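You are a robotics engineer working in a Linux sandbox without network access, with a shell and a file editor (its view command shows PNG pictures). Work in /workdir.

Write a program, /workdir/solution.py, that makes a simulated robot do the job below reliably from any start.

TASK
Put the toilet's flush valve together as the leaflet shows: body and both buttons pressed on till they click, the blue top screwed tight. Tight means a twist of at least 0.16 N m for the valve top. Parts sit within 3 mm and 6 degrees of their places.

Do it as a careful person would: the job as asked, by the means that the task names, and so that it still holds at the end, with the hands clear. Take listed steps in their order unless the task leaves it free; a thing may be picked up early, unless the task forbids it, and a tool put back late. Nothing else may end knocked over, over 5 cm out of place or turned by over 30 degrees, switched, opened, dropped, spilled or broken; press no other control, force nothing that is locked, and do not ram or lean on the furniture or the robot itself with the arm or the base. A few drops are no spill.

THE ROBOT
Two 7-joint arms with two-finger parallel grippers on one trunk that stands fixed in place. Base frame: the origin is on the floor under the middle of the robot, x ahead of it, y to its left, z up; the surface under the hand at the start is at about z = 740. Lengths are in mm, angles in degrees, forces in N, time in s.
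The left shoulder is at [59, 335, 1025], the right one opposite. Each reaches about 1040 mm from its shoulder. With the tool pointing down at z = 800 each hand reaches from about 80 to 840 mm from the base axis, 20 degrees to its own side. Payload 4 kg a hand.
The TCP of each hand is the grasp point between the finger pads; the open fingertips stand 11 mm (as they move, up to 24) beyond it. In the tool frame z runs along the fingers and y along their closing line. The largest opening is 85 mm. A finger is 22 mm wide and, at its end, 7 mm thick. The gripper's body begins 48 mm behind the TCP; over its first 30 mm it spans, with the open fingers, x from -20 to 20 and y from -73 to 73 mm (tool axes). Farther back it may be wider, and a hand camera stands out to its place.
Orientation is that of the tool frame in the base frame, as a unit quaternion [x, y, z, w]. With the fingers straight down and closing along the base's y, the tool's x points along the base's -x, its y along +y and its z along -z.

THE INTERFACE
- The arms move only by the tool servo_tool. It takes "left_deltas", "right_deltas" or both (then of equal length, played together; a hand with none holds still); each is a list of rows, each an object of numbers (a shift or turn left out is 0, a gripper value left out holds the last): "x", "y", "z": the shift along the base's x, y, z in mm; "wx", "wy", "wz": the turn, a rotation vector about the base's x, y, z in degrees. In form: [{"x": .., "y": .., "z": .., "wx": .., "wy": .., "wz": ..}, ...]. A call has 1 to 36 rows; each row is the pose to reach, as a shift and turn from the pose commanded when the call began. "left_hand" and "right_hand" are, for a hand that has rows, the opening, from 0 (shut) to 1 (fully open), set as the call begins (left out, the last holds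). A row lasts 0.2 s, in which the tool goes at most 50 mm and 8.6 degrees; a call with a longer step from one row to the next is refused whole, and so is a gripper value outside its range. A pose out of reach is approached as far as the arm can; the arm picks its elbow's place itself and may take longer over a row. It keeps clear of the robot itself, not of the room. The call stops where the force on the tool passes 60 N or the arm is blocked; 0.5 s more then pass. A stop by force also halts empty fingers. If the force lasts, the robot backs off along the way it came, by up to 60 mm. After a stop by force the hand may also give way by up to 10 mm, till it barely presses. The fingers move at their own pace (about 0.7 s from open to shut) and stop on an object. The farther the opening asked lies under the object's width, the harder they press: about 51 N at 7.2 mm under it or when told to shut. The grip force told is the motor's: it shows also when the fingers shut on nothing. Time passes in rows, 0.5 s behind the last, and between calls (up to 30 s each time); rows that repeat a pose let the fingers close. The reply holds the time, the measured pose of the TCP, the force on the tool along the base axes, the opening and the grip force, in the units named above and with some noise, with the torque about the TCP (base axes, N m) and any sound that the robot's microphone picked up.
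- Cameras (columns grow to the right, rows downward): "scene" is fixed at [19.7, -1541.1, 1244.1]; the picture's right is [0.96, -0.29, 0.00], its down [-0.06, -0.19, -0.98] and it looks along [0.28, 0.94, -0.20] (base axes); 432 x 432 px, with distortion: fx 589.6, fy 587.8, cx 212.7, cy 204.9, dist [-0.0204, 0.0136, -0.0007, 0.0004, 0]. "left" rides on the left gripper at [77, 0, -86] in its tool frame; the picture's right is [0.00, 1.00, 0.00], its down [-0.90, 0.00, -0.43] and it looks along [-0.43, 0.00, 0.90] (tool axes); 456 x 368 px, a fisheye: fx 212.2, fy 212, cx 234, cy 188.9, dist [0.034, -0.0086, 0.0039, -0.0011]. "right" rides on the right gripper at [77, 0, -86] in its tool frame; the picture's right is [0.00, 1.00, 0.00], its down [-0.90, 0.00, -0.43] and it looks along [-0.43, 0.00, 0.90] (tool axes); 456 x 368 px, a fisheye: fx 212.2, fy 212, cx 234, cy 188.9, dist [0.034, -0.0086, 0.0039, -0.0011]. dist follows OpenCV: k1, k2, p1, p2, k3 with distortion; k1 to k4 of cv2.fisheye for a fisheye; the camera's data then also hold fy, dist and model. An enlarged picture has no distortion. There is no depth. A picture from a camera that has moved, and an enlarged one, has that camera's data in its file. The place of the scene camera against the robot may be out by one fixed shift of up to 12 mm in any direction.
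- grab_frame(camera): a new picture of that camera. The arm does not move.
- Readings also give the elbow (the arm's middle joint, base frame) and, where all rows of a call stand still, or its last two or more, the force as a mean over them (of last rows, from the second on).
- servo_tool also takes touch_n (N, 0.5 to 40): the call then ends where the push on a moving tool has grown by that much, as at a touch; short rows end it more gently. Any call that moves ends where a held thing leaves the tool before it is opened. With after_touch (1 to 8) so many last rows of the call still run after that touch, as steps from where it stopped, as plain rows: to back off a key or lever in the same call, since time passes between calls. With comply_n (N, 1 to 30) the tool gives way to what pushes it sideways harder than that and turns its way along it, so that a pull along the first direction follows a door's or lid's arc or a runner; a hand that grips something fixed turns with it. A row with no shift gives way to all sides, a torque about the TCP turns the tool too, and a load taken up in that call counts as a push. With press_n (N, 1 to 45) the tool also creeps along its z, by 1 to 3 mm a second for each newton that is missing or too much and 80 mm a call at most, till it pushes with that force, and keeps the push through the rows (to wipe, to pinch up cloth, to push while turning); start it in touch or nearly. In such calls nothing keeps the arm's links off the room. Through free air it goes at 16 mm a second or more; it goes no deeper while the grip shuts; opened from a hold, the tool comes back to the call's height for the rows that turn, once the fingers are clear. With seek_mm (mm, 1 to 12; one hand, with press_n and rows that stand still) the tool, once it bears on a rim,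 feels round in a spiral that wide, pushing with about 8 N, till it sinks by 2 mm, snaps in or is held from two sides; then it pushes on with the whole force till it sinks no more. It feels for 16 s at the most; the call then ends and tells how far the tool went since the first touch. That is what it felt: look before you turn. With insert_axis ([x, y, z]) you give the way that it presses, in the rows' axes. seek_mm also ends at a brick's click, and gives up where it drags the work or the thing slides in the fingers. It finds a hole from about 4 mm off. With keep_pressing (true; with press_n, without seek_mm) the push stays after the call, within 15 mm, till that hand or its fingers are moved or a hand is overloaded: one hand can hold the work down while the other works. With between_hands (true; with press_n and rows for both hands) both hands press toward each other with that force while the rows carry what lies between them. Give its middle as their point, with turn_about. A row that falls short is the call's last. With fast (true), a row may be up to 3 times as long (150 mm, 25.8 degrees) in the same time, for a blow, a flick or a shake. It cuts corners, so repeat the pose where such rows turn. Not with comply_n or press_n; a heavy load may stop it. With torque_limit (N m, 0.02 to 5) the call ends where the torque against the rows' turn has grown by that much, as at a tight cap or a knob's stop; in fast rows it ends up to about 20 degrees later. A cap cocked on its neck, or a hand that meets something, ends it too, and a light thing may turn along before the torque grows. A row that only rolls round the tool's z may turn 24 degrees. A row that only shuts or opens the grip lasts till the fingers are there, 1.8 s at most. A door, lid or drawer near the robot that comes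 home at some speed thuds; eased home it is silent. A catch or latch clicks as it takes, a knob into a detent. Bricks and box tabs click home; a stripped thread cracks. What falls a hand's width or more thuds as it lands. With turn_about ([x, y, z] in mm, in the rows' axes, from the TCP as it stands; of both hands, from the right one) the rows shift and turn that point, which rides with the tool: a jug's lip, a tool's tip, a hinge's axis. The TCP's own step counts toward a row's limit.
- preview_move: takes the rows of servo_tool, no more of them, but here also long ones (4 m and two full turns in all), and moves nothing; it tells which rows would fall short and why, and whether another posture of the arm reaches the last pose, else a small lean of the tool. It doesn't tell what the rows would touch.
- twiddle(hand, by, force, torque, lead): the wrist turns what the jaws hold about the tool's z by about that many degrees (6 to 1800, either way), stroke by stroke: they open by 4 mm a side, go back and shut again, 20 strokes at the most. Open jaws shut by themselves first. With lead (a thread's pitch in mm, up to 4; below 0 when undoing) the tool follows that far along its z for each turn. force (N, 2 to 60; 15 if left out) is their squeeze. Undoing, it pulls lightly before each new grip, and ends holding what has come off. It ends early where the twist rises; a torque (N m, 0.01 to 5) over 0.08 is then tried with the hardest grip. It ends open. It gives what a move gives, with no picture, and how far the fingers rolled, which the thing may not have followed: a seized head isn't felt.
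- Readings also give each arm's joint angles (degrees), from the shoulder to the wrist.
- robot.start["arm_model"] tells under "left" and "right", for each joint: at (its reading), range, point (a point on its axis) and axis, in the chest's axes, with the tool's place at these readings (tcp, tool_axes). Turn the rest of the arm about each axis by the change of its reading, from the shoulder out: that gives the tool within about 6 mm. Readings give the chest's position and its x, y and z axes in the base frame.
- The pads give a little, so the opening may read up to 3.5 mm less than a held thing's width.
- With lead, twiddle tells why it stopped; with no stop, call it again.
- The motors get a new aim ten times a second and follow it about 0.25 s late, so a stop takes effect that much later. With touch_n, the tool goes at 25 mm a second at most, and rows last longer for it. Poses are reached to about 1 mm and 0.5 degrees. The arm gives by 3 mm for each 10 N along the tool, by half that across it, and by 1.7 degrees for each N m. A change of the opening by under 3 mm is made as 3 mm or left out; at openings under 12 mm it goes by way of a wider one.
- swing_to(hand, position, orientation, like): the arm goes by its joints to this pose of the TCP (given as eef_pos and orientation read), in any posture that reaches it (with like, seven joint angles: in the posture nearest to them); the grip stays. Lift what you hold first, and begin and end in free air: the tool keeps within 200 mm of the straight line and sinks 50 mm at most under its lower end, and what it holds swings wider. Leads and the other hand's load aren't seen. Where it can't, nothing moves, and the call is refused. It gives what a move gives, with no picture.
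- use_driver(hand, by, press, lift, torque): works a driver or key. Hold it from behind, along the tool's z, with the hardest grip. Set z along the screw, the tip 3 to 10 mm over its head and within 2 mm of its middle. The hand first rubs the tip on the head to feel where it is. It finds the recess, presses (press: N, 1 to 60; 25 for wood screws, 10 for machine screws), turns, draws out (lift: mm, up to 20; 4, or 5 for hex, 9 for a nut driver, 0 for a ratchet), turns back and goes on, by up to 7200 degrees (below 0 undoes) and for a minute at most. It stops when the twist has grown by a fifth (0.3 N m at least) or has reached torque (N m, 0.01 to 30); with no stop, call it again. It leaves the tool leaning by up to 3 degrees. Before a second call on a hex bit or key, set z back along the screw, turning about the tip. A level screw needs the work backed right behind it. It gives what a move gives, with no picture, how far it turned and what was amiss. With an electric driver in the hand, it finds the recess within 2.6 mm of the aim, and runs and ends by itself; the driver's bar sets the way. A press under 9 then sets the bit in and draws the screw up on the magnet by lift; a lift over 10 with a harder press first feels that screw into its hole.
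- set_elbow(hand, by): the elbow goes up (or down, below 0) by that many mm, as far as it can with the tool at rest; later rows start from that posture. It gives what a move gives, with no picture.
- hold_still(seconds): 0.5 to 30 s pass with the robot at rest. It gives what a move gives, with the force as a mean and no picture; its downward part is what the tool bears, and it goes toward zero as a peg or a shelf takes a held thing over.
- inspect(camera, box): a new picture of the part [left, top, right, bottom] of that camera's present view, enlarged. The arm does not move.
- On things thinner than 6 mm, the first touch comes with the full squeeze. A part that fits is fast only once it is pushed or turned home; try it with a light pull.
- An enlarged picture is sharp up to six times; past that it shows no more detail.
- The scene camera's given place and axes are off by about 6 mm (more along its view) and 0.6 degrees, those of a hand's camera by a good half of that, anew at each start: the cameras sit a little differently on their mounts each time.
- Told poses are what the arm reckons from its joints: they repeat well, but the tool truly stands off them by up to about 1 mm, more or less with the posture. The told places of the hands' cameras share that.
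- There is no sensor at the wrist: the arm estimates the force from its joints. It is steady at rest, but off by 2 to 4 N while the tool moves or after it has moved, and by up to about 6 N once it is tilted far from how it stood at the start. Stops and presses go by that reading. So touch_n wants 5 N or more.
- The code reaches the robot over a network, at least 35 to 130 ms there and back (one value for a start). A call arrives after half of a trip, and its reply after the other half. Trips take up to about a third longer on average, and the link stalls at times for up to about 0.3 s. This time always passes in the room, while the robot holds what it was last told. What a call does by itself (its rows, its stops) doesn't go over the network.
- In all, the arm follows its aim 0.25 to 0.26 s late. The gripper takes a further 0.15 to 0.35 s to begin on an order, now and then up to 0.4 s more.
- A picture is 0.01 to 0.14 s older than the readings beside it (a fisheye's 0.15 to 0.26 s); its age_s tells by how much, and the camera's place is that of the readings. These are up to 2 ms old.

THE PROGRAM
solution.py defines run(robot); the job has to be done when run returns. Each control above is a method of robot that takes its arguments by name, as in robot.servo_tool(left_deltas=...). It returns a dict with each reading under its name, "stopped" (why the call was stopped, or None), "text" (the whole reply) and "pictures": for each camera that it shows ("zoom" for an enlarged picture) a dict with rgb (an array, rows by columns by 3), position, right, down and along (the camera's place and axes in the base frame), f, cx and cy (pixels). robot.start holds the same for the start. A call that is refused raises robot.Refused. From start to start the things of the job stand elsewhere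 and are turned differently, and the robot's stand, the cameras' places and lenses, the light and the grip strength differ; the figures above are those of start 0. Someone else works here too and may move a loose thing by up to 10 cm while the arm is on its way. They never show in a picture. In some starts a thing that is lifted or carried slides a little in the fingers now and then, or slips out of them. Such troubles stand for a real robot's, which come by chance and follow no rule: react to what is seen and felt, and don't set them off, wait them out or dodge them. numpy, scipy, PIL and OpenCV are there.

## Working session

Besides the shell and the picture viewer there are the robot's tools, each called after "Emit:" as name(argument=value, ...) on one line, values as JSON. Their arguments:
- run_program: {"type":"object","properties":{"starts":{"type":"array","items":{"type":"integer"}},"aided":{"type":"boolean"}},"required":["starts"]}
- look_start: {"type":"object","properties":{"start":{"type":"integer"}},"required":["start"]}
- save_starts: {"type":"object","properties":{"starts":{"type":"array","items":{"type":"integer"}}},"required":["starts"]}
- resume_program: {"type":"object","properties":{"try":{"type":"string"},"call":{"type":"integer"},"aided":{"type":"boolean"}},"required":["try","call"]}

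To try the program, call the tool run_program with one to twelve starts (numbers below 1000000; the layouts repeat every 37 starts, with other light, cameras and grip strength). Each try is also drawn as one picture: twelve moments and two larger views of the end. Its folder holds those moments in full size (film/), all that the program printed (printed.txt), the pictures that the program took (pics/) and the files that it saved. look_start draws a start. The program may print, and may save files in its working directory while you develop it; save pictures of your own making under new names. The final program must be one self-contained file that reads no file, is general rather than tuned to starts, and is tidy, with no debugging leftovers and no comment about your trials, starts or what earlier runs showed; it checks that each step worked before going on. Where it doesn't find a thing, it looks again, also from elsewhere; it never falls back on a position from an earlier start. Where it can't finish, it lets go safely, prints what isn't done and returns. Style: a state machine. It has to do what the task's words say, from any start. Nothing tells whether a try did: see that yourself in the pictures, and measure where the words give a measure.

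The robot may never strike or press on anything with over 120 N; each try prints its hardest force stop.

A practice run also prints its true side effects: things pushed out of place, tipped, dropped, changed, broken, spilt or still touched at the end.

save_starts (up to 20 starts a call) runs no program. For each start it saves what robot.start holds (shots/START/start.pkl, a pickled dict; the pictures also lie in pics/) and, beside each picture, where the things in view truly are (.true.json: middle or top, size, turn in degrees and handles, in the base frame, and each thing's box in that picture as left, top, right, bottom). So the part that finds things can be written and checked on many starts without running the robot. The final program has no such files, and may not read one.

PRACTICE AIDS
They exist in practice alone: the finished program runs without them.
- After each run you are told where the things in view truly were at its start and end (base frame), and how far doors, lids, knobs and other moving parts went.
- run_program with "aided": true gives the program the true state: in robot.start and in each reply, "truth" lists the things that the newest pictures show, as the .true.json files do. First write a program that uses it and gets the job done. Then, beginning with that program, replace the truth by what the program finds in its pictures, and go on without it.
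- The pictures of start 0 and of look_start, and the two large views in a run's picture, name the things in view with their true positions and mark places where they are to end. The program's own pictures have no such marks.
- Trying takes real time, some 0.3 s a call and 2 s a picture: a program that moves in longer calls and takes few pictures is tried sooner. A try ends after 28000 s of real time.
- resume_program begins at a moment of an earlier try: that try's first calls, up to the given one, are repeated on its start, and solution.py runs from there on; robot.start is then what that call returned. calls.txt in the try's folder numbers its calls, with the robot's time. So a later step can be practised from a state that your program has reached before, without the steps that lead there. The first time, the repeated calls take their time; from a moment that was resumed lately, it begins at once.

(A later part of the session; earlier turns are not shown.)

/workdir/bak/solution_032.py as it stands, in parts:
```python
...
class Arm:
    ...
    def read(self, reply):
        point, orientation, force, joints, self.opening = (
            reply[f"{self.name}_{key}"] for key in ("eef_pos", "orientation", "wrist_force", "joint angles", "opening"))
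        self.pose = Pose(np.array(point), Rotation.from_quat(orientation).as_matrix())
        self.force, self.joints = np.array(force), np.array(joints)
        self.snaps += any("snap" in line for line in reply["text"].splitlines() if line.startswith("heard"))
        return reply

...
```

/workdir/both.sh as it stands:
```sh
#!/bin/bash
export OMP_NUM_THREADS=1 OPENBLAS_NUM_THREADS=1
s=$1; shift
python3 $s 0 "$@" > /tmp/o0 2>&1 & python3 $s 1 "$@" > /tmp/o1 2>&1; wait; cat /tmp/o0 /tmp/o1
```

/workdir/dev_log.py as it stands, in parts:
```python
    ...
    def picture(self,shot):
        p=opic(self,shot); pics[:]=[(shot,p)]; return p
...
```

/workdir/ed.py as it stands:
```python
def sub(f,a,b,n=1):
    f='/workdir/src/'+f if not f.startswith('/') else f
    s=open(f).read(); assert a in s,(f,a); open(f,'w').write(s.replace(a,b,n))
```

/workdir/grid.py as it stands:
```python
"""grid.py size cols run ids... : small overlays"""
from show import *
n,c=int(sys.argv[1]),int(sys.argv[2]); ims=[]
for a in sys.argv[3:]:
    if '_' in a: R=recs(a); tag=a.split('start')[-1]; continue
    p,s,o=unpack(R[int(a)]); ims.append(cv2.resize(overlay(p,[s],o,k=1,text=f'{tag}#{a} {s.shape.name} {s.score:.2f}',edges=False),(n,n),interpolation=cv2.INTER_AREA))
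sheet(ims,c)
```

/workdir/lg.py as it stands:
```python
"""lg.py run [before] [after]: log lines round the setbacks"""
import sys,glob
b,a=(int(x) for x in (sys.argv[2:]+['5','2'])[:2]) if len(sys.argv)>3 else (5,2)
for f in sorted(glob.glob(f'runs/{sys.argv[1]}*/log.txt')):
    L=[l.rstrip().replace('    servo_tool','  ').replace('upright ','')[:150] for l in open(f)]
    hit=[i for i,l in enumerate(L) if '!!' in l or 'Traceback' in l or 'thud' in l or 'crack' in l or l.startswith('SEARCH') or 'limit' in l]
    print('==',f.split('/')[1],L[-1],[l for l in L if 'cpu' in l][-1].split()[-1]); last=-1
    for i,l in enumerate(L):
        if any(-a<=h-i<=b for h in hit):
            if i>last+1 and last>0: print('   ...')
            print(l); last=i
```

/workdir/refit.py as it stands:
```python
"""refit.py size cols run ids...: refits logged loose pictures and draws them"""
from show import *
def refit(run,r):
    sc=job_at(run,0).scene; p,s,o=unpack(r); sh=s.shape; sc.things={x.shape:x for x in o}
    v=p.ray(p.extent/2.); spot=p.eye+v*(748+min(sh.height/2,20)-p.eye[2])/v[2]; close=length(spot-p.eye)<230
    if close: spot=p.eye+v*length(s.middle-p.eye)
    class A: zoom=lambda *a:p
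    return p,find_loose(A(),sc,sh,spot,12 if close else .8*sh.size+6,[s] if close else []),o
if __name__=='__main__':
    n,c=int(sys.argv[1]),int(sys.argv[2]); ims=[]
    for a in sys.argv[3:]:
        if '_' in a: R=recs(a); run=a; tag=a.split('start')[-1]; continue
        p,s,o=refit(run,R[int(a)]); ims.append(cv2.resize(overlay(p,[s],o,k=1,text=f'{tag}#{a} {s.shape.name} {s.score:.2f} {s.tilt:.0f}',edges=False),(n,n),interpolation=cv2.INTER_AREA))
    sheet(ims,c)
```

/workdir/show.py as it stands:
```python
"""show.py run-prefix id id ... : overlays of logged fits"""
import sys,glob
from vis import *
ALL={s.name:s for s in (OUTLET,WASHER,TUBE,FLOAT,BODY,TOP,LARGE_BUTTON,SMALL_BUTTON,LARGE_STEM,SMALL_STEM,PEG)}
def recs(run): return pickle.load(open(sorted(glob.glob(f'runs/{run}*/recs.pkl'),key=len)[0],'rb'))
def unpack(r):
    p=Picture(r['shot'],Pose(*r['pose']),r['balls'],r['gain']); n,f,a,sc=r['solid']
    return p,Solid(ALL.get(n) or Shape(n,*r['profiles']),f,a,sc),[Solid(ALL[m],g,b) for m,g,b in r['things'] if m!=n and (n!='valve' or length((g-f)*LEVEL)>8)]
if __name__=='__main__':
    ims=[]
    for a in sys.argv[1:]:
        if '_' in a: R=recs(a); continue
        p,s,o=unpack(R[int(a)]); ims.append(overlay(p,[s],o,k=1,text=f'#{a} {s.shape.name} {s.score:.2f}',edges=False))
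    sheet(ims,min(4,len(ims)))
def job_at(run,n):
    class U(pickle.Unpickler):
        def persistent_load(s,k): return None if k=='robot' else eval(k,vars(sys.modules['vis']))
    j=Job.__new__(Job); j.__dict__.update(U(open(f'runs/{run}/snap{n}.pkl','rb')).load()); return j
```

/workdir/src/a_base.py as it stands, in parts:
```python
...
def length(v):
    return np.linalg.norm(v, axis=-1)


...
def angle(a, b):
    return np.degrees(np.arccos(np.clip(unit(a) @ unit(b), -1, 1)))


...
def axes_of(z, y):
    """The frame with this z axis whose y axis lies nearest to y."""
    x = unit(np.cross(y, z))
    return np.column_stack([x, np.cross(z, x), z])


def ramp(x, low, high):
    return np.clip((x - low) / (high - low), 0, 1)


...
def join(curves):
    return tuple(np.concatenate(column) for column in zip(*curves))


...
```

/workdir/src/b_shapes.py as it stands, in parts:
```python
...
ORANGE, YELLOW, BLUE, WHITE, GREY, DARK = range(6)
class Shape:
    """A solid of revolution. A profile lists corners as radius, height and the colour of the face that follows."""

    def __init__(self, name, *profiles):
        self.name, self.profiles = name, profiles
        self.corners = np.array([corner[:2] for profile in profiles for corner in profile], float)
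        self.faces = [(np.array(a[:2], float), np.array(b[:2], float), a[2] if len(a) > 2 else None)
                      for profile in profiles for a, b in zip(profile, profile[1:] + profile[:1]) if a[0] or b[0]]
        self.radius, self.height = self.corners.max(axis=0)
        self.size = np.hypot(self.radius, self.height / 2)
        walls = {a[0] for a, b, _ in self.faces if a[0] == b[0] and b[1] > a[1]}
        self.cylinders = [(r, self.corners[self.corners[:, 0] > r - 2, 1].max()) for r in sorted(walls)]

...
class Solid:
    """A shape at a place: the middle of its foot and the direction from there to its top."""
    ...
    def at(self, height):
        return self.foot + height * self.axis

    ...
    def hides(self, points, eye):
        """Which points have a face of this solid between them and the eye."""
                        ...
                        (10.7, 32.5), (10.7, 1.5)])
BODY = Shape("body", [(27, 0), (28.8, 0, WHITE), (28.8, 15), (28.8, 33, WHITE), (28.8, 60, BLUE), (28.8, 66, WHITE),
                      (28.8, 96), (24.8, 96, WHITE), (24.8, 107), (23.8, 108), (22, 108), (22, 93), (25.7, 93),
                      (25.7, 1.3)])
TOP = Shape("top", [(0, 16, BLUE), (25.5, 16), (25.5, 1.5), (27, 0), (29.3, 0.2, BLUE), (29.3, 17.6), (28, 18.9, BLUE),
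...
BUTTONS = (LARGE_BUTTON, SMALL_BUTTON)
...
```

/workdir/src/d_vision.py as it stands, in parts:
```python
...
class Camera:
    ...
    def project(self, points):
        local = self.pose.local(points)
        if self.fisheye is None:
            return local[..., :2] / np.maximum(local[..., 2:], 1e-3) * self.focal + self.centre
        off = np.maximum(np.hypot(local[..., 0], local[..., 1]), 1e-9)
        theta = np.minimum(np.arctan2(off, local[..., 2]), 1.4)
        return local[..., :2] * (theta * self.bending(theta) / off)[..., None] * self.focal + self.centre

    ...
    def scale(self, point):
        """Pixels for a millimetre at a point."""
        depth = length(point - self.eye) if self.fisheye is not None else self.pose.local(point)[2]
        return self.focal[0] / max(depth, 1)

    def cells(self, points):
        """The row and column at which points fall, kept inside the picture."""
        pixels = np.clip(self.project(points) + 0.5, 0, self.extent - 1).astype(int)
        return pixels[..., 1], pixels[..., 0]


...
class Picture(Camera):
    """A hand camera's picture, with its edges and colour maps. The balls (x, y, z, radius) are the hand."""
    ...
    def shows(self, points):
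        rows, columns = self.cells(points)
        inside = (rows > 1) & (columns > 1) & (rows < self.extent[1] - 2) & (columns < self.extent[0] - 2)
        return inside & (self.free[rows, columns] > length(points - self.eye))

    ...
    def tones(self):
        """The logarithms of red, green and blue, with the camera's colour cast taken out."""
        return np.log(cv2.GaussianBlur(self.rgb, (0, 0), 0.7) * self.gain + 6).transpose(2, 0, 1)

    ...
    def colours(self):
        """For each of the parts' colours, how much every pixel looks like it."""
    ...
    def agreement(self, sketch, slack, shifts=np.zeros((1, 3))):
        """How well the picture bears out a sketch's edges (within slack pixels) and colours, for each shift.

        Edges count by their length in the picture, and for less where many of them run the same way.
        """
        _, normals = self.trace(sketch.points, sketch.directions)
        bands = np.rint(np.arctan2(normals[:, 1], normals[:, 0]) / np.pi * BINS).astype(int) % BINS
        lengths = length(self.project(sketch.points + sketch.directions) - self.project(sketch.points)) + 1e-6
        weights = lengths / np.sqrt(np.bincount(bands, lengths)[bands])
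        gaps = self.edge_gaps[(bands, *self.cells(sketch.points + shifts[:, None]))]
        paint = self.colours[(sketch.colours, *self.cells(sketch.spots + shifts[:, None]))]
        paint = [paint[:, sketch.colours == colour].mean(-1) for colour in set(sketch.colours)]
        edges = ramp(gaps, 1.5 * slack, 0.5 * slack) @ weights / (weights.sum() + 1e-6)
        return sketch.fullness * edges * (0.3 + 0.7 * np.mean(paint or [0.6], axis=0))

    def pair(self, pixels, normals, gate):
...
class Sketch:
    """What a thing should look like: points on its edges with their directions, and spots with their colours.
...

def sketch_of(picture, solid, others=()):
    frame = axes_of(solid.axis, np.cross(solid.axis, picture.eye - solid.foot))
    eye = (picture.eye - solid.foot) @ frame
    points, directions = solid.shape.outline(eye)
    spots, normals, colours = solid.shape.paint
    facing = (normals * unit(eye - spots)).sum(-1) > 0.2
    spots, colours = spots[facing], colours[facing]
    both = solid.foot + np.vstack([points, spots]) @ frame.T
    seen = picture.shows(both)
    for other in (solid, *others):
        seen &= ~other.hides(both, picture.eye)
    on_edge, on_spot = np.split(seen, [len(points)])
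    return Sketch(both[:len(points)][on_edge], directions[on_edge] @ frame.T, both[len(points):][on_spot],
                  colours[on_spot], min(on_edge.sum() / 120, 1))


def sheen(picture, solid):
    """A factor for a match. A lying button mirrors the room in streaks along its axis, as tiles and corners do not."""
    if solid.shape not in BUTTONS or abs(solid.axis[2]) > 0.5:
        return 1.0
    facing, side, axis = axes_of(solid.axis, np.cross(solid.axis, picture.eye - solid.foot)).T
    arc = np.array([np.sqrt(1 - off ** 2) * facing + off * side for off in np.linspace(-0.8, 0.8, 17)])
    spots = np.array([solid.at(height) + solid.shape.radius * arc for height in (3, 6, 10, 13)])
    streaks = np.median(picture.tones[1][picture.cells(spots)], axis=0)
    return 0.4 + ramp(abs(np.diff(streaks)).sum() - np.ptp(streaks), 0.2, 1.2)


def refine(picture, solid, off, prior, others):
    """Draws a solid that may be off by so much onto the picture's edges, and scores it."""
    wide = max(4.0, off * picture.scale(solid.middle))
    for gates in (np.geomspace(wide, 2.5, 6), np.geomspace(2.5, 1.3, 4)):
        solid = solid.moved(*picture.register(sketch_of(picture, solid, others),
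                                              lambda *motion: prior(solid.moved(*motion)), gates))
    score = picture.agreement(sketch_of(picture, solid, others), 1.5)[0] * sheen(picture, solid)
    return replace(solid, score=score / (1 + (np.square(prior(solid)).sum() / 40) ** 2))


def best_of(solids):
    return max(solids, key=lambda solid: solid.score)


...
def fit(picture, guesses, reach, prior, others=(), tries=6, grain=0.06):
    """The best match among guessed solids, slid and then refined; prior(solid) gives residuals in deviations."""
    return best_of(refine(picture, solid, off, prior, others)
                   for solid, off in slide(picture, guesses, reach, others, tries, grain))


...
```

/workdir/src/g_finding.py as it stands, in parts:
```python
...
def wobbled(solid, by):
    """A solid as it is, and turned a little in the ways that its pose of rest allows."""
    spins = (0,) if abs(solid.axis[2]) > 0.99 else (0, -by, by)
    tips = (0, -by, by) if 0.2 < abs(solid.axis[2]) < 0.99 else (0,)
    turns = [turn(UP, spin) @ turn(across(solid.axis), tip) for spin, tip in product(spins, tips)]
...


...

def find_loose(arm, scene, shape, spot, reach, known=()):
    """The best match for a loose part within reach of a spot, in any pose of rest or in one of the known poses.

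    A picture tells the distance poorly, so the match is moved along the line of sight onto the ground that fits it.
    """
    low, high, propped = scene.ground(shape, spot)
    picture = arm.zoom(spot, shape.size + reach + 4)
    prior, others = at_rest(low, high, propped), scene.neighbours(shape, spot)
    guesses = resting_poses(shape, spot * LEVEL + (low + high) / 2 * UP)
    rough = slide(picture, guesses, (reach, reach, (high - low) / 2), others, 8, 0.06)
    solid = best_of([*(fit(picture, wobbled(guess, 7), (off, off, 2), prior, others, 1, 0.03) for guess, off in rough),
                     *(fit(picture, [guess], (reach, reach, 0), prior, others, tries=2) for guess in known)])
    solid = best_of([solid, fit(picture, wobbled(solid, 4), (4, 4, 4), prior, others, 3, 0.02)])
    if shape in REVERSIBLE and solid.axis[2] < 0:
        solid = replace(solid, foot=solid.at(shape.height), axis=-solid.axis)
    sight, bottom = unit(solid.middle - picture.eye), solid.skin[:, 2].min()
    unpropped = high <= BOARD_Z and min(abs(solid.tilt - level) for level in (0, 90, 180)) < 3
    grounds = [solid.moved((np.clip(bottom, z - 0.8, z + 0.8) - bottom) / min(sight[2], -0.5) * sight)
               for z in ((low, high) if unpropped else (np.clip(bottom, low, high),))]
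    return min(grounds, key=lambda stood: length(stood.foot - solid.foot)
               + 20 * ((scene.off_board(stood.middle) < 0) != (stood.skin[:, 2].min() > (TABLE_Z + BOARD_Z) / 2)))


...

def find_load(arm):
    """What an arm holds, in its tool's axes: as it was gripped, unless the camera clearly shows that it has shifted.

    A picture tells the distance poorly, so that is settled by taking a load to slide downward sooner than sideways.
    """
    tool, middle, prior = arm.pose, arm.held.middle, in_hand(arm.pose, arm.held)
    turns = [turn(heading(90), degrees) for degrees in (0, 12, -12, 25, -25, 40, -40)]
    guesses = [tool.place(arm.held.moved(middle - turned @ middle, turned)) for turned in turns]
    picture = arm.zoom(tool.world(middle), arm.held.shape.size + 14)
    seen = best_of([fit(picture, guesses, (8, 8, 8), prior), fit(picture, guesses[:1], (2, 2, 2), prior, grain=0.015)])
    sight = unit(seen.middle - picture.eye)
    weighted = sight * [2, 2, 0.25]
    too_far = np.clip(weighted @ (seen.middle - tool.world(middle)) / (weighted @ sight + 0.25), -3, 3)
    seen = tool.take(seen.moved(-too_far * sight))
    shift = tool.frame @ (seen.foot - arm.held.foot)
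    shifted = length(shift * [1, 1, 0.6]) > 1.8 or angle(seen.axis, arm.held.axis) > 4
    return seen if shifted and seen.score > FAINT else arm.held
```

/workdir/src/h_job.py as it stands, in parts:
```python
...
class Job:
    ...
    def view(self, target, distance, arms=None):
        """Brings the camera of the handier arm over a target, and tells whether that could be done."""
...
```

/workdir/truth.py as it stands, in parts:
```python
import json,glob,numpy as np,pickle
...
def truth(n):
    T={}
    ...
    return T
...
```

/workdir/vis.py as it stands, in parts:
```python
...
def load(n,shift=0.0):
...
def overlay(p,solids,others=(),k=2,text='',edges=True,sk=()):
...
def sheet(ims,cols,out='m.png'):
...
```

View /workdir/m.png

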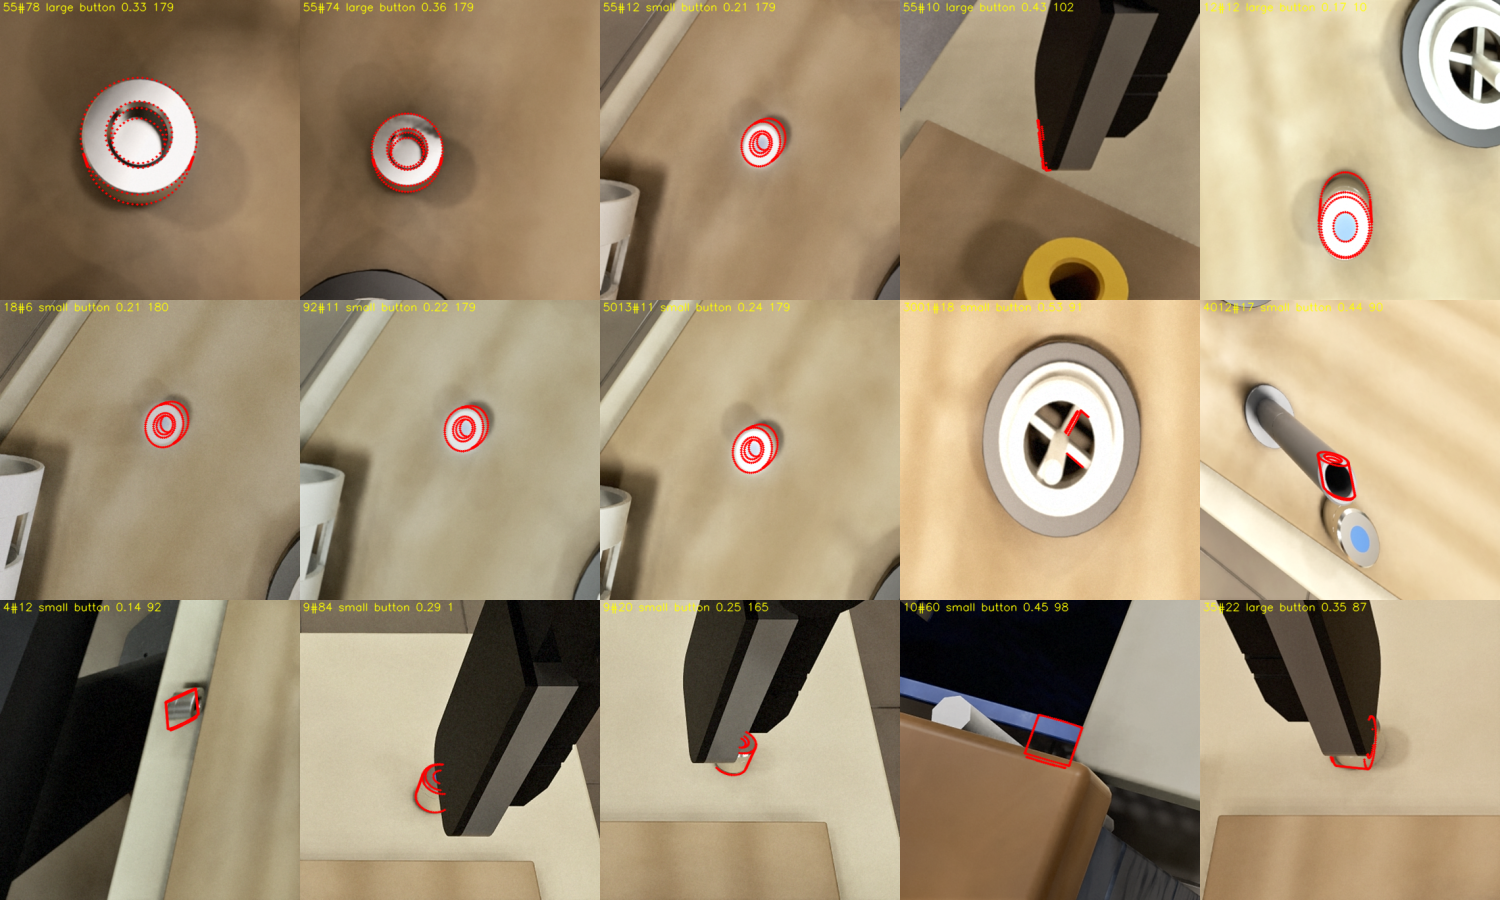

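```bash
cd /workdir && python3 - <<'E'
from ed import sub
sub('d_vision.py','''def sketch_of(picture''','''def visible(picture, points, solids):
    """Which points a picture shows, past the hand and the solids."""
    return np.all([picture.shows(points), *(~solid.hides(points, picture.eye) for solid in solids)], axis=0)


def sketch_of(picture''')
sub('d_vision.py','''    seen = picture.shows(both)
    for other in (solid, *others):
        seen &= ~other.hides(both, picture.eye)
    on_edge, on_spot = np.split(seen, [len(points)])''','''    on_edge, on_spot = np.split(visible(picture, both, [solid, *others]), [len(points)])''')
sub('d_vision.py','def sheen(picture, solid):','def sheen(picture, solid, others):')
sub('d_vision.py','* sheen(picture, solid)','* sheen(picture, solid, others)')
sub('d_vision.py','''    return 0.4 + ramp(abs(np.diff(streaks)).sum() - np.ptp(streaks), 0.2, 1.2)''','''    in_sight = visible(picture, np.concatenate(spots), others).mean()
    return 0.4 + ramp(abs(np.diff(streaks)).sum() - np.ptp(streaks), 0.2, 1.2) * ramp(in_sight, 0.5, 1)''')
E
cat > t27.py <<'E'
from refit import *
ims=[]
R=recs('025_start55')
for i in (74,76,78):
    p,s,o=refit('025_start55',R[i]); sk=sketch_of(p,s,o)
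    print(i,s.score,p.agreement(sk,1.5),sk.fullness,len(sk.spots),R[i]['truth']['centre'],s.middle)
    im=overlay(p,[s],o,k=3,text=str(i),edges=True); c=(p.extent*3-p.project(s.middle)*3).astype(int); h=int(p.scale(s.middle)*3*20)
    ims.append(cv2.resize(im[max(c[1]-h,0):c[1]+h,max(c[0]-h,0):c[0]+h],(500,500),interpolation=cv2.INTER_AREA))
sheet(ims,3)
E
python3 t27.py
```

```text
74 0.3644698156858611 [0.47686895] 1 0 [587.0, -82.0, 756.0] [586.27138448 -81.00504214 755.85358517]
76 0.3729469693534307 [0.48059604] 1 0 [587.0, -82.0, 756.0] [585.98667772 -80.8915812  755.84624132]
78 0.3274224372968572 [0.3026839] 1 0 [587.0, -82.0, 756.0] [586.39950204 -81.59020346 755.87895817]
```

View /workdir/m.png

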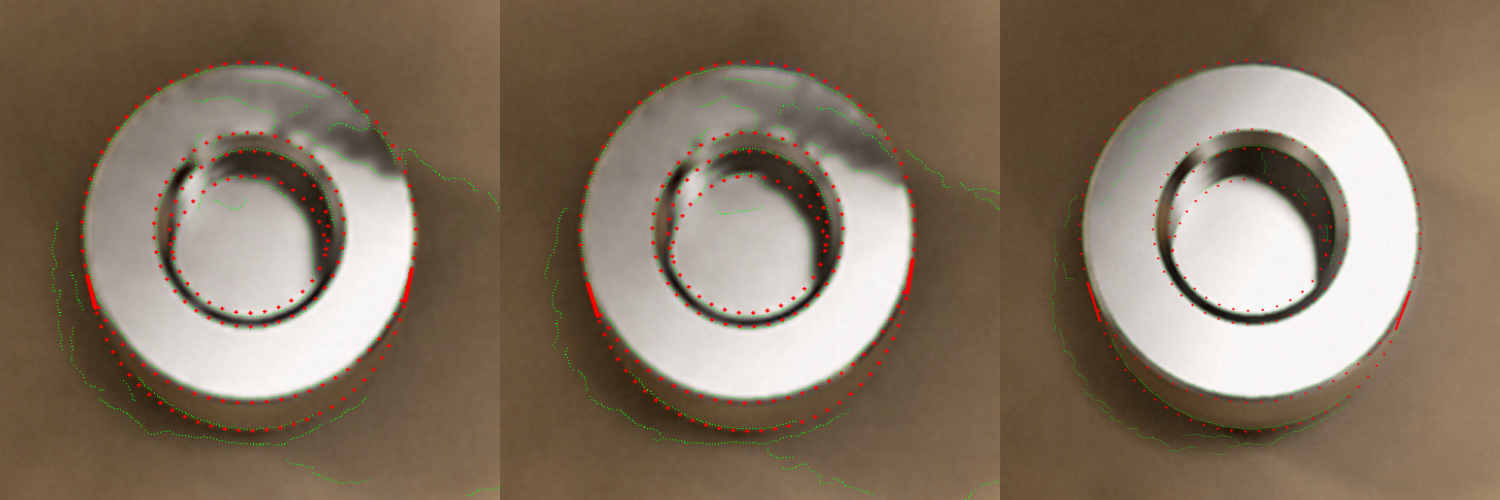

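```bash
cd /workdir && for s in 35 4012 2005 5013; do python3 lg.py 033_start$s 3 1 | cut -c1-140 | head -40; done; python3 grid.py 400 4 033_start35 41 033_start4012 44
```

```text
== 033_start35 end t 572.9 cpu=107
CHOOSE body t=175 cpu=49
PICK body t=175 cpu=49 left lean 0 h 82 d 14
  #41 loose body 0.22 [485.0,-106.0,801.0] err [0.2,-0.5,-0.5] tilt 0.5/0
  !! it is not where it was snap 1
RECOVER body t=179 cpu=51
CHOOSE body t=182 cpu=51
SEARCH body t=182 cpu=51
  #42 loose body 0.20 [770.0,-250.0,798.0] err [285.1,-144.5,-3.8] tilt 63.6/0
   ...
CHECK small button t=477 cpu=86
  #80 valve 0.75 [585.0,-3.0,814.0] err [0.2,0.3,0.5]
CHOOSE large button t=477 cpu=86
SEARCH large button t=477 cpu=86
  #81 loose large button 0.22 [365.0,13.0,753.0] err [-272.2,340.7,3.9] tilt 90.1/0
== 033_start4012 end t 550.7 cpu=69
CHECK body t=214 cpu=49
  #43 valve 0.54 [645.0,41.0,808.0] err [-0.6,-0.2,-0.2]
  #44 body 0.25 [644.0,40.0,820.0] err [-1.9,-1.0,1.2] tilt 0.6/0
  !! it does not seem to be on its seat snap 1
RECOVER body t=214 cpu=50
== 033_start2005 end t 533.3 cpu=72
== 033_start5013 end t 547.7 cpu=70
CHOOSE float t=144 cpu=37
PICK float t=144 cpu=38 left lean 20 h 26 d 12
  #32 loose float 0.02 [798.0,220.0,770.0] err [-49.7,17.5,5.0] tilt 90.0/0
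  !! it is not where it was snap 1
RECOVER float t=149 cpu=39
CHOOSE float t=152 cpu=39
SEARCH float t=152 cpu=39
  #33 loose float 0.79 [850.0,203.0,764.0] err [1.6,0.8,-0.7] tilt 0.3/0
   ...
   l  [487.8,33.6,780.1] F [-1.0,-2.0,-2.0] op 57.2 39.6
INSERT body t=204 cpu=44
   l the held thing left the tool;  [563.9,39.2,854.7] F [-1.0,-0.0,-3.0] op 48.8 0.0
  !! the left arm was stopped on its way snap 2
RECOVER body t=206 cpu=44
   ...
  #41 body 0.21 [642.0,-15.0,811.0] err [104.9,-74.0,33.6] tilt 0.6/90
  #42 loose body 0.32 [644.0,-22.0,820.0] err [106.9,-80.8,43.3] tilt 0.2/90
CHOOSE body t=210 cpu=47
SEARCH body t=210 cpu=47
  #43 loose body 0.76 [538.0,59.0,776.0] err [1.0,-0.1,-1.0] tilt 89.4/90
```

View /workdir/m.png

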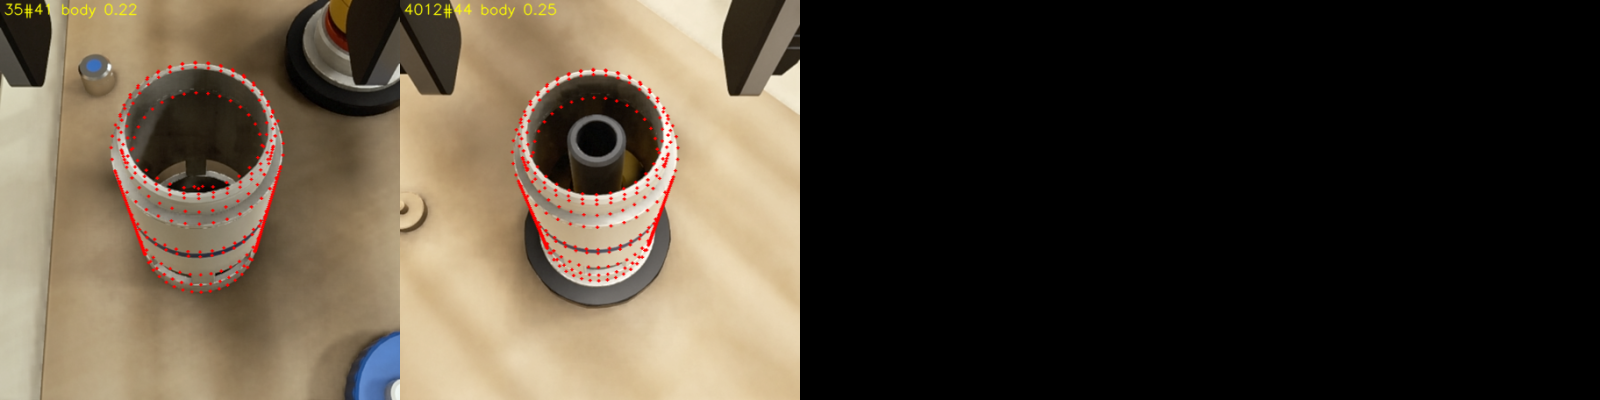

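```bash
cd /workdir && cat > t28.py <<'E'
from show import *
rows=[]
for d in sorted(glob.glob('runs/0[23][3-9]_*/recs.pkl')+glob.glob('runs/031*/recs.pkl')):
    for i,r in enumerate(pickle.load(open(d,'rb'))):
        n,f,a,sc=r['solid']
        if n!='body' or not r['truth'] or r['fn']=='find_load': continue
        p,s,o=unpack(r)
        if length(s.middle-r['truth']['centre'])>5 or sc>.45: continue
        sk=sketch_of(p,s,o); e=p.agreement(Sketch(sk.points,sk.directions),1.5)[0]/.72
        paint=p.colours[(sk.colours,*p.cells(sk.spots))]; t=p.tones[(slice(None),*p.cells(sk.spots))]
        rows.append((round(float(sc),2),d.split('/')[1][1:].replace('_start','/'),i,r['fn'][5:],round(float(e),2),{int(c):(int((sk.colours==c).sum()),round(float(paint[sk.colours==c].mean()),2),round(float(np.median((t[0]-t[2])[sk.colours==c])),2)) for c in set(sk.colours)},round(angle(s.axis,p.eye-s.middle))))
print(len(rows))
for r in sorted(rows,key=lambda r:r[0])[:16]: print(*r)
E
python3 t28.py
```

```text
5
0.22 33/35 41 loose 0.61 {2: (3, 0.02, -0.1), 3: (16, 0.18, 0.45)} 23
0.25 33/4012 44 upright 0.73 {2: (1, 0.0, -0.09), 3: (11, 0.12, 0.41)} 21
0.4 33/4012 40 loose 0.74 {2: (1, 0.26, -0.17), 3: (11, 0.42, 0.34)} 21
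0.4 33/4012 46 upright 0.55 {} 8
0.44 31/60 43 loose 0.7 {2: (3, 0.34, -0.21), 3: (13, 0.6, 0.31)} 22
```

```bash
cd /workdir && grep -n "def segment" -A8 src/a_base.py && python3 - <<'E'
from ed import sub
sub('d_vision.py','.sum(-1) > 0.2\n','.sum(-1) > 0.35\n')
sub('b_shapes.py','''BODY = Shape("body", [(27, 0), (28.8, 0, WHITE), (28.8, 15), (28.8, 33, WHITE), (28.8, 60, BLUE), (28.8, 66, WHITE),
                      (28.8, 96), (24.8, 96, WHITE), (24.8, 107), (23.8, 108), (22, 108), (22, 93), (25.7, 93),
                      (25.7, 1.3)])''','''BODY = Shape("body", [(27, 0, WHITE), (28.8, 0, WHITE), (28.8, 15), (28.8, 33, WHITE), (28.8, 60, BLUE),
                      (28.8, 66, WHITE), (28.8, 96, WHITE), (24.8, 96, WHITE), (24.8, 107), (23.8, 108, WHITE),
                      (22, 108), (22, 93), (25.7, 93), (25.7, 1.3)])''')
E
cat > t29.py <<'E'
"""rescoring of all logged fits at their logged poses: new agreement / old agreement"""
from show import *
import subprocess,types,os
old=types.ModuleType('old'); sys.modules['old']=old; exec(compile(open('bak/solution_032.py').read(),'old','exec'),old.__dict__)
OLD={s.name:s for s in vars(old).values() if isinstance(s,old.Shape)}
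rows=[]
for k,d in enumerate(sorted(glob.glob('runs/02[4-9]_*/recs.pkl')+glob.glob('runs/03*/recs.pkl'))):
    if k%2!=int(sys.argv[1]): continue
    for i,r in enumerate(pickle.load(open(d,'rb'))):
        n,f,a,sc=r['solid']
        if '3001' in d and i>130: continue
        p,s,o=unpack(r)
        so=old.Solid(OLD.get(n) or old.Shape(n,*r['profiles']),f,a); oo=[old.Solid(OLD[x.shape.name],x.foot,x.axis) for x in o]
        a0=p.agreement(old.sketch_of(p,so,oo),1.5)[0]; a1=p.agreement(sketch_of(p,s,o),1.5)[0]*sheen(p,s,o)
        e=length(s.middle+(5*a if n=='top' else 0)-r['truth']['centre']) if r['truth'] else 0
        rows.append((n,r['fn'][5:],e,sc,sc*a1/max(a0,1e-3),d.split('/')[1][1:].replace('_start','/')+f'#{i}'))
pickle.dump(rows,open(f'/tmp/r{sys.argv[1]}.pkl','wb'))
E
./both.sh t29.py; cat > t30.py <<'E'
import pickle,numpy as np
R=sum((pickle.load(open(f'/tmp/r{k}.pkl','rb')) for k in (0,1)),[])
for key in sorted({r[:2] for r in R}):
    T=np.array([r[3:5] for r in R if r[:2]==key and r[2]<6]); F=np.array([r[3:5] for r in R if r[:2]==key and r[2]>25])
    f=lambda A,q:' '.join(f'{a:.2f}>{b:.2f}' for a,b in np.percentile(A,q,axis=0)) if len(A) else ''
    print(*key,len(T),f(T,[0,5,50]),'| junk',len(F),f(F,[90,100]))
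E
python3 t30.py
```

```text
86:def segment(a, b, step):
87-    """Points spread evenly between two points, and the direction at each."""
88-    a, b = np.asarray(a, float), np.asarray(b, float)
89-    count = max(1, round(length(b - a) / step))
90-    return a + (np.arange(count)[:, None] + 0.5) / count * (b - a), np.tile(unit(b - a), (count, 1))
91-
92-
93-def circle(radius, height, step):
94-    """Points spread evenly round a circle about the z axis, and the direction at each."""
body load 49 0.43>0.37 1.00>0.86 1.00>1.00 | junk 0 
body loose 103 0.22>0.48 0.54>0.58 0.73>0.75 | junk 119 0.25>0.21 0.35>0.27
body upright 42 0.25>0.55 0.50>0.61 0.66>0.70 | junk 1 0.21>0.19 0.21>0.19
float load 41 0.68>0.67 1.00>0.98 1.00>1.00 | junk 0 
float loose 84 0.48>0.48 0.71>0.67 0.86>0.87 | junk 2 0.04>0.03 0.04>0.03
float upright 41 0.52>0.52 0.55>0.55 0.80>0.79 | junk 0 
large button load 40 0.36>0.12 1.00>0.99 1.00>1.00 | junk 0 
large button loose 89 0.29>0.36 0.41>0.47 0.77>0.77 | junk 132 0.31>0.25 0.42>0.33
large button upright 38 0.38>0.38 0.82>0.82 0.90>0.90 | junk 1 0.12>0.12 0.12>0.12
large stem upright 120 0.00>0.00 0.58>0.59 0.74>0.76 | junk 0 
outlet load 3 1.00>0.98 1.00>0.99 1.00>1.00 | junk 0 
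outlet loose 49 0.41>0.41 0.52>0.55 0.63>0.64 | junk 22 0.25>0.25 0.32>0.35
small button load 40 0.30>0.25 1.00>0.72 1.00>1.00 | junk 0 
small button loose 105 0.17>0.08 0.26>0.22 0.71>0.71 | junk 198 0.32>0.25 0.50>0.44
small button upright 38 0.38>0.38 0.50>0.50 0.88>0.88 | junk 2 0.14>0.14 0.14>0.14
small stem upright 120 0.00>0.00 0.00>0.00 0.55>0.59 | junk 0 
top load 41 1.00>0.99 1.00>0.99 1.00>0.99 | junk 0 
top loose 82 0.53>0.53 0.59>0.59 0.71>0.71 | junk 79 0.25>0.26 0.34>0.35
top upright 81 0.63>0.63 0.65>0.66 0.71>0.71 | junk 0 
tube load 43 0.34>0.35 0.74>0.74 1.00>1.01 | junk 0 
tube loose 86 0.41>0.41 0.59>0.62 0.77>0.78 | junk 118 0.36>0.36 0.48>0.48
tube upright 41 0.61>0.65 0.62>0.66 0.79>0.80 | junk 0 
valve upright 985 0.00>0.00 0.43>0.39 0.65>0.65 | junk 0 
washer load 41 0.58>0.58 0.65>0.65 1.00>1.00 | junk 0 
washer loose 82 0.63>0.63 0.77>0.77 0.88>0.88 | junk 0 
washer upright 41 0.72>0.73 0.79>0.79 0.85>0.85 | junk 0 
```

```bash
cd /workdir && python3 - <<'E'
from ed import sub
s=open('src/d_vision.py').read()
i,j=s.index('def sheen('),s.index('def refine(')
open('src/d_vision.py','w').write(s[:i]+s[j:])
sub('d_vision.py',' * sheen(picture, solid, others)','')
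sub('g_finding.py','def find_loose(','''def weigh_sheen(picture, solid, others):
    """A match scored anew if it is a lying button: that mirrors the room in streaks, as tiles and corners do not."""
    if solid.shape not in BUTTONS or abs(solid.axis[2]) > 0.5:
        return solid
    facing, side, _ = axes_of(solid.axis, np.cross(solid.axis, picture.eye - solid.foot)).T
    arc = np.array([np.sqrt(1 - off ** 2) * facing + off * side for off in np.linspace(-0.8, 0.8, 17)])
    spots = np.array([solid.at(height) + solid.shape.radius * arc for height in (3, 6, 10, 13)])
    profile = np.median(picture.tones[1][picture.cells(spots)], axis=0)
    streaks = ramp(abs(np.diff(profile)).sum() - np.ptp(profile), 0.2, 1.2)
    in_sight = ramp(visible(picture, np.concatenate(spots), others).mean(), 0.5, 1)
    return replace(solid, score=solid.score * (0.4 + streaks * in_sight))


def find_loose(''')
sub('g_finding.py','''    solid = best_of([*(fit(picture, wobbled(guess, 7), (off, off, 2), prior, others, 1, 0.03) for guess, off in rough),
                     *(fit(picture, [guess], (reach, reach, 0), prior, others, tries=2) for guess in known)])
    solid = best_of([solid, fit(picture, wobbled(solid, 4), (4, 4, 4), prior, others, 3, 0.02)])
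''','''    fits = [fit(picture, wobbled(guess, 7), (off, off, 2), prior, others, 1, 0.03) for guess, off in rough]
    fits += [fit(picture, [guess], (reach, reach, 0), prior, others, tries=2) for guess in known]
    solid = best_of(weigh_sheen(picture, match, others) for match in fits)
    finer = fit(picture, wobbled(solid, 4), (4, 4, 4), prior, others, 3, 0.02)
    solid = best_of([solid, weigh_sheen(picture, finer, others)])
''')
E
python3 - <<'E'
import pickle,numpy as np
R=sum((pickle.load(open(f'/tmp/r{k}.pkl','rb')) for k in (0,1)),[])
V=[r for r in R if r[0]=='valve']
print([(r[5],round(r[3],2),round(r[4],2)) for r in sorted(V,key=lambda r:r[4]-r[3])[:8]])
print([(r[5],round(r[3],2),round(r[4],2)) for r in sorted(V,key=lambda r:r[4])[:40]])
E
```

```text
[('24/19#43', np.float64(0.76), np.float64(0.52)), ('33/35#67', np.float64(0.81), np.float64(0.57)), ('26/78#48', np.float64(0.74), np.float64(0.51)), ('24/6#53', np.float64(0.83), np.float64(0.6)), ('31/29#56', np.float64(0.79), np.float64(0.57)), ('24/12#65', np.float64(0.73), np.float64(0.51)), ('31/103#57', np.float64(0.69), np.float64(0.47)), ('33/3001#53', np.float64(0.68), np.float64(0.45))]
[('25/44#57', np.float64(0.0), np.float64(0.0)), ('25/44#58', np.float64(0.02), np.float64(0.02)), ('25/44#59', np.float64(0.02), np.float64(0.02)), ('25/55#87', np.float64(0.06), np.float64(0.06)), ('24/12#39', np.float64(0.09), np.float64(0.1)), ('24/12#37', np.float64(0.1), np.float64(0.1)), ('24/12#48', np.float64(0.11), np.float64(0.11)), ('24/12#45', np.float64(0.11), np.float64(0.12)), ('24/12#46', np.float64(0.12), np.float64(0.13)), ('24/12#42', np.float64(0.13), np.float64(0.13)), ('24/12#43', np.float64(0.12), np.float64(0.13)), ('24/12#40', np.float64(0.13), np.float64(0.14)), ('24/12#38', np.float64(0.15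), np.float64(0.15)), ('24/12#41', np.float64(0.15), np.float64(0.16)), ('24/12#44', np.float64(0.15), np.float64(0.16)), ('24/12#47', np.float64(0.16), np.float64(0.17)), ('33/3001#45', np.float64(0.22), np.float64(0.23)), ('33/3001#44', np.float64(0.25), np.float64(0.25)), ('33/3001#46', np.float64(0.26), np.float64(0.27)), ('31/103#52', np.float64(0.43), np.float64(0.3)), ('33/5013#68', np.float64(0.3), np.float64(0.3)), ('26/92#59', np.float64(0.31), np.float64(0.31)), ('31/103#53', np.float64(0.44), np.float64(0.31)), ('26/75#40', np.float64(0.35), np.float64(0.31)), ('33/3001#49', np.float64(0.43), np.float64(0.32)), ('25/47#48', np.float64(0.44), np.float64(0.32)), ('25/49#39', np.float64(0.44), np.float64(0.32)), ('26/75#37', np.float64(0.34), np.float64(0.34)), ('26/92#41', np.float64(0.44), np.float64(0.34)), ('26/75#39', np.float64(0.43), np.float64(0.34)), ('26/76#37', np.float64(0.46), np.float64(0.34)), ('33/3001#48', np.float64(0.44), np.float64(0.35)), ('24/14#39', np.float64(0.41), np.float64(0.35)), ('31/63#31', np.float64(0.37), np.float64(0.36)), ('25/41#41', np.float64(0.41), np.float64(0.36)), ('24/12#56', np.float64(0.48), np.float64(0.36)), ('25/49#38', np.float64(0.47), np.float64(0.36)), ('24/14#38', np.float64(0.45), np.float64(0.36)), ('24/12#57', np.float64(0.44), np.float64(0.36)), ('31/63#33', np.float64(0.38), np.float64(0.37))]
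```

```bash
cd /workdir && cat > t31.py <<'E'
from show import *
for run,i in [('024_start19',43),('033_start35',67),('031_start103',52),('033_start3001',49),('025_start47',48),('033_start3001',45),('033_start3001',44),('033_start5013',68),('026_start92',59),('026_start75',40)]:
    r=recs(run)[i]; p,s,o=unpack(r); sk=sketch_of(p,s,o); e=p.agreement(Sketch(sk.points,sk.directions),1.5)[0]/.72
    paint=p.colours[(sk.colours,*p.cells(sk.spots))]
    print(run,i,round(s.score,2),round(e,2),{int(c):(int((sk.colours==c).sum()),round(float(paint[sk.colours==c].mean()),2)) for c in set(sk.colours)},round(angle(s.axis,p.eye-s.middle)))
E
python3 t31.py; python3 grid.py 300 5 024_start19 43 033_start35 67 031_start103 52 033_start3001 49 45 44 025_start47 48 033_start5013 68 026_start92 59 026_start75 40
```

```text
024_start19 43 0.76 0.43 {1: (2, 0.0), 4: (2, 0.0), 5: (15, 0.47)} 20
033_start35 67 0.81 0.42 {1: (2, 0.0), 4: (1, 0.0), 5: (15, 0.6)} 20
031_start103 52 0.43 0.65 {1: (2, 0.0), 4: (2, 0.0), 5: (15, 0.73)} 20
033_start3001 49 0.43 0.64 {1: (2, 0.36), 4: (1, 0.0), 5: (15, 0.53)} 21
025_start47 48 0.44 0.67 {1: (2, 0.0), 4: (1, 0.0), 5: (15, 0.77)} 21
033_start3001 45 0.22 0.4 {0: (5, 0.29), 1: (10, 0.0), 3: (10, 0.78), 4: (15, 0.43), 5: (16, 0.04)} 71
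033_start3001 44 0.25 0.31 {0: (5, 0.6), 1: (10, 0.0), 3: (10, 0.6), 4: (15, 0.45), 5: (16, 0.19)} 72
033_start5013 68 0.3 0.55 {2: (21, 0.96)} 3
026_start92 59 0.31 0.54 {2: (21, 0.71)} 4
026_start75 40 0.35 0.61 {1: (2, 0.08), 4: (2, 0.0), 5: (15, 0.88)} 20
```

View /workdir/m.png

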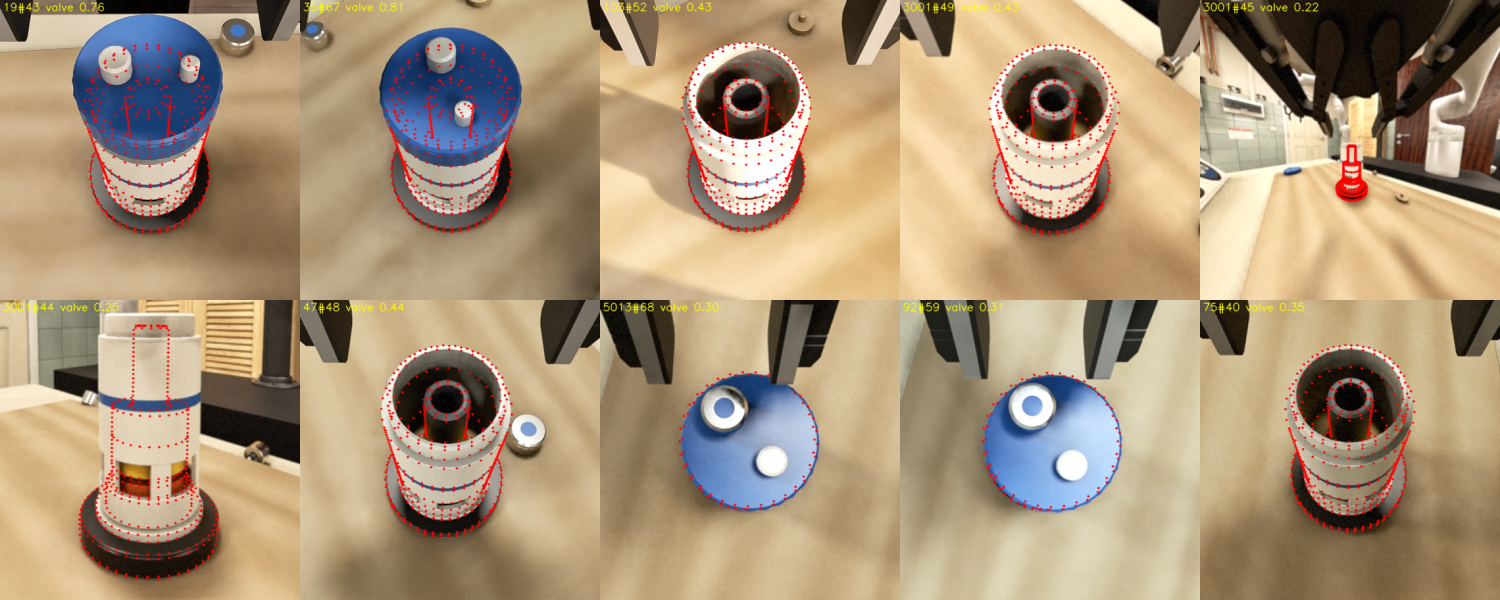

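```bash
cd /workdir && python3 - <<'E'
from ed import sub
sub('d_vision.py','''        Edges count by their length in the picture, and for less where many of them run the same way.
''','''        Edges count by their length in the picture, and for less where many of them run the same way.
        Colours count alike, unless only a few spots of one are in view.
''')
sub('d_vision.py','''        paint = [paint[:, sketch.colours == colour].mean(-1) for colour in set(sketch.colours)]
        edges = ramp(gaps, 1.5 * slack, 0.5 * slack) @ weights / (weights.sum() + 1e-6)
        return sketch.fullness * edges * (0.3 + 0.7 * np.mean(paint or [0.6], axis=0))
''','''        shares = 1 / np.maximum(np.bincount(sketch.colours)[sketch.colours], 8)
        edges = ramp(gaps, 1.5 * slack, 0.5 * slack) @ weights / (weights.sum() + 1e-6)
        return sketch.fullness * edges * (0.3 + 0.7 * (paint @ shares + 0.03) / (shares.sum() + 0.05))
''')
E
python3 - <<'E'
s=open('/workdir/t29.py').read()
s=s.replace("""        p,s,o=unpack(r)
""","""        p,s,o=unpack(r)
        if n=='valve':
            prof=[[(c[0],c[1]-q[0][1]+0,*c[2:]) for c in q] for q in r['profiles']]
            new=[[(c[0],c[1]+q[0][1],*c[2:]) for c in BODY.profiles[0]] if q[0][0]==27 else q for q in r['profiles']]
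            s=replace(s,shape=Shape(n,*new))
""").replace("a0=p.agreement(old","a0=old.Picture.agreement(p,old").replace("*sheen(p,s,o)","*(weigh_sheen(p,replace(s,score=1.),o).score if r['fn']=='find_loose' else 1)")
open('/workdir/t29.py','w').write(s)
E
./both.sh t29.py; python3 t30.py
```

```text
body load 49 0.43>0.37 1.00>0.76 1.00>0.96 | junk 0 
body loose 103 0.22>0.48 0.54>0.56 0.73>0.74 | junk 119 0.25>0.21 0.35>0.27
body upright 42 0.25>0.54 0.50>0.58 0.66>0.68 | junk 1 0.21>0.19 0.21>0.19
float load 41 0.68>0.67 1.00>0.97 1.00>0.98 | junk 0 
float loose 84 0.48>0.49 0.71>0.67 0.86>0.86 | junk 2 0.04>0.03 0.04>0.03
float upright 41 0.52>0.51 0.55>0.55 0.80>0.78 | junk 0 
large button load 40 0.36>0.26 1.00>0.98 1.00>0.99 | junk 0 
large button loose 89 0.29>0.36 0.41>0.47 0.77>0.76 | junk 132 0.31>0.25 0.42>0.33
large button upright 38 0.38>0.38 0.82>0.81 0.90>0.89 | junk 1 0.12>0.12 0.12>0.12
large stem upright 120 0.00>0.00 0.58>0.59 0.74>0.75 | junk 0 
outlet load 3 1.00>0.98 1.00>0.98 1.00>1.00 | junk 0 
outlet loose 49 0.41>0.41 0.52>0.55 0.63>0.64 | junk 22 0.25>0.25 0.32>0.34
small button load 40 0.30>0.25 1.00>0.72 1.00>0.99 | junk 0 
small button loose 105 0.17>0.08 0.26>0.22 0.71>0.71 | junk 198 0.32>0.24 0.50>0.44
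small button upright 38 0.38>0.38 0.50>0.50 0.88>0.87 | junk 2 0.14>0.14 0.14>0.14
small stem upright 120 0.00>0.00 0.00>0.00 0.55>0.58 | junk 0 
top load 41 1.00>0.98 1.00>0.98 1.00>0.98 | junk 0 
top loose 82 0.53>0.52 0.59>0.58 0.71>0.71 | junk 79 0.25>0.26 0.34>0.36
top upright 81 0.63>0.63 0.65>0.65 0.71>0.70 | junk 0 
tube load 43 0.34>0.35 0.74>0.72 1.00>1.00 | junk 0 
tube loose 86 0.41>0.41 0.59>0.61 0.77>0.78 | junk 118 0.36>0.36 0.48>0.48
tube upright 41 0.61>0.64 0.62>0.66 0.79>0.80 | junk 0 
valve upright 985 0.00>0.00 0.43>0.51 0.65>0.66 | junk 0 
washer load 41 0.58>0.58 0.65>0.64 1.00>0.99 | junk 0 
washer loose 82 0.63>0.63 0.77>0.76 0.88>0.87 | junk 0 
washer upright 41 0.72>0.72 0.79>0.78 0.85>0.84 | junk 0 
```

```bash
cd /workdir && grep -l likelihood *.py; cat surv.py | head -30; ls runs/033_start3001 | head -20; ls runs/033_start3001/pics | head -8;  ls runs/033_start3001/pics | wc -l; cat runs/033_start3001/pics/$(ls runs/033_start3001/pics | grep zoom.json | head -1) | head -c 600
```

```text
solution.py
t14.py
from vis import *
from truth import SHORT
SH={s.name:s for s in (OUTLET,WASHER,TUBE,FLOAT,BODY,TOP,LARGE_BUTTON,SMALL_BUTTON)}
def pic(rec,gain=1.0):
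    shot,p,R,op,err,name=rec; B=hand_balls(round(op)); pose=Pose(p,R)
    return Picture(shot,pose_of(shot).shifted(R@err),np.column_stack([pose.world(B[:,:3]),B[:,3]+.5]),gain)
S={int(f.split('start')[1].split('/')[0]):pickle.load(open(f,'rb')) for f in sorted(glob.glob('runs/01[45]_*/survey.pkl'))}
for d in S.values(): d['T']={SHORT.get(k,k):v for k,v in d['truth'].items()}
if __name__=='__main__':
    sheet([overlay(pic(d['shots'][h+'_half']),[],k=1,text=f'{n} {h}')[::1] for n,d in S.items() for h in('left','right')],6)
    im=Image.open('m.png'); im.resize((im.width*3//4,im.height*3//4),Image.LANCZOS).save('m.png')
calls.txt
film
film.png
log.txt
pics
printed.txt
recs.pkl
snap0.pkl
snap1.pkl
snap2.pkl
snap3.pkl
snap4.pkl
snap5.pkl
solution.py
000_left.json
000_left.png
000_right.json
000_right.png
000_scene.json
000_scene.png
001_left.json
001_left.png
1142
{"position": [462.6, 207.2, 1082.3], "right": [-1.0, -0.0012, 0.0036], "down": [0.0006, 0.9011, 0.4336], "along": [-0.0038, 0.4336, -0.9011], "f": 538.0, "cx": 224.5, "cy": 64.2, "age_s": 0.175}
```

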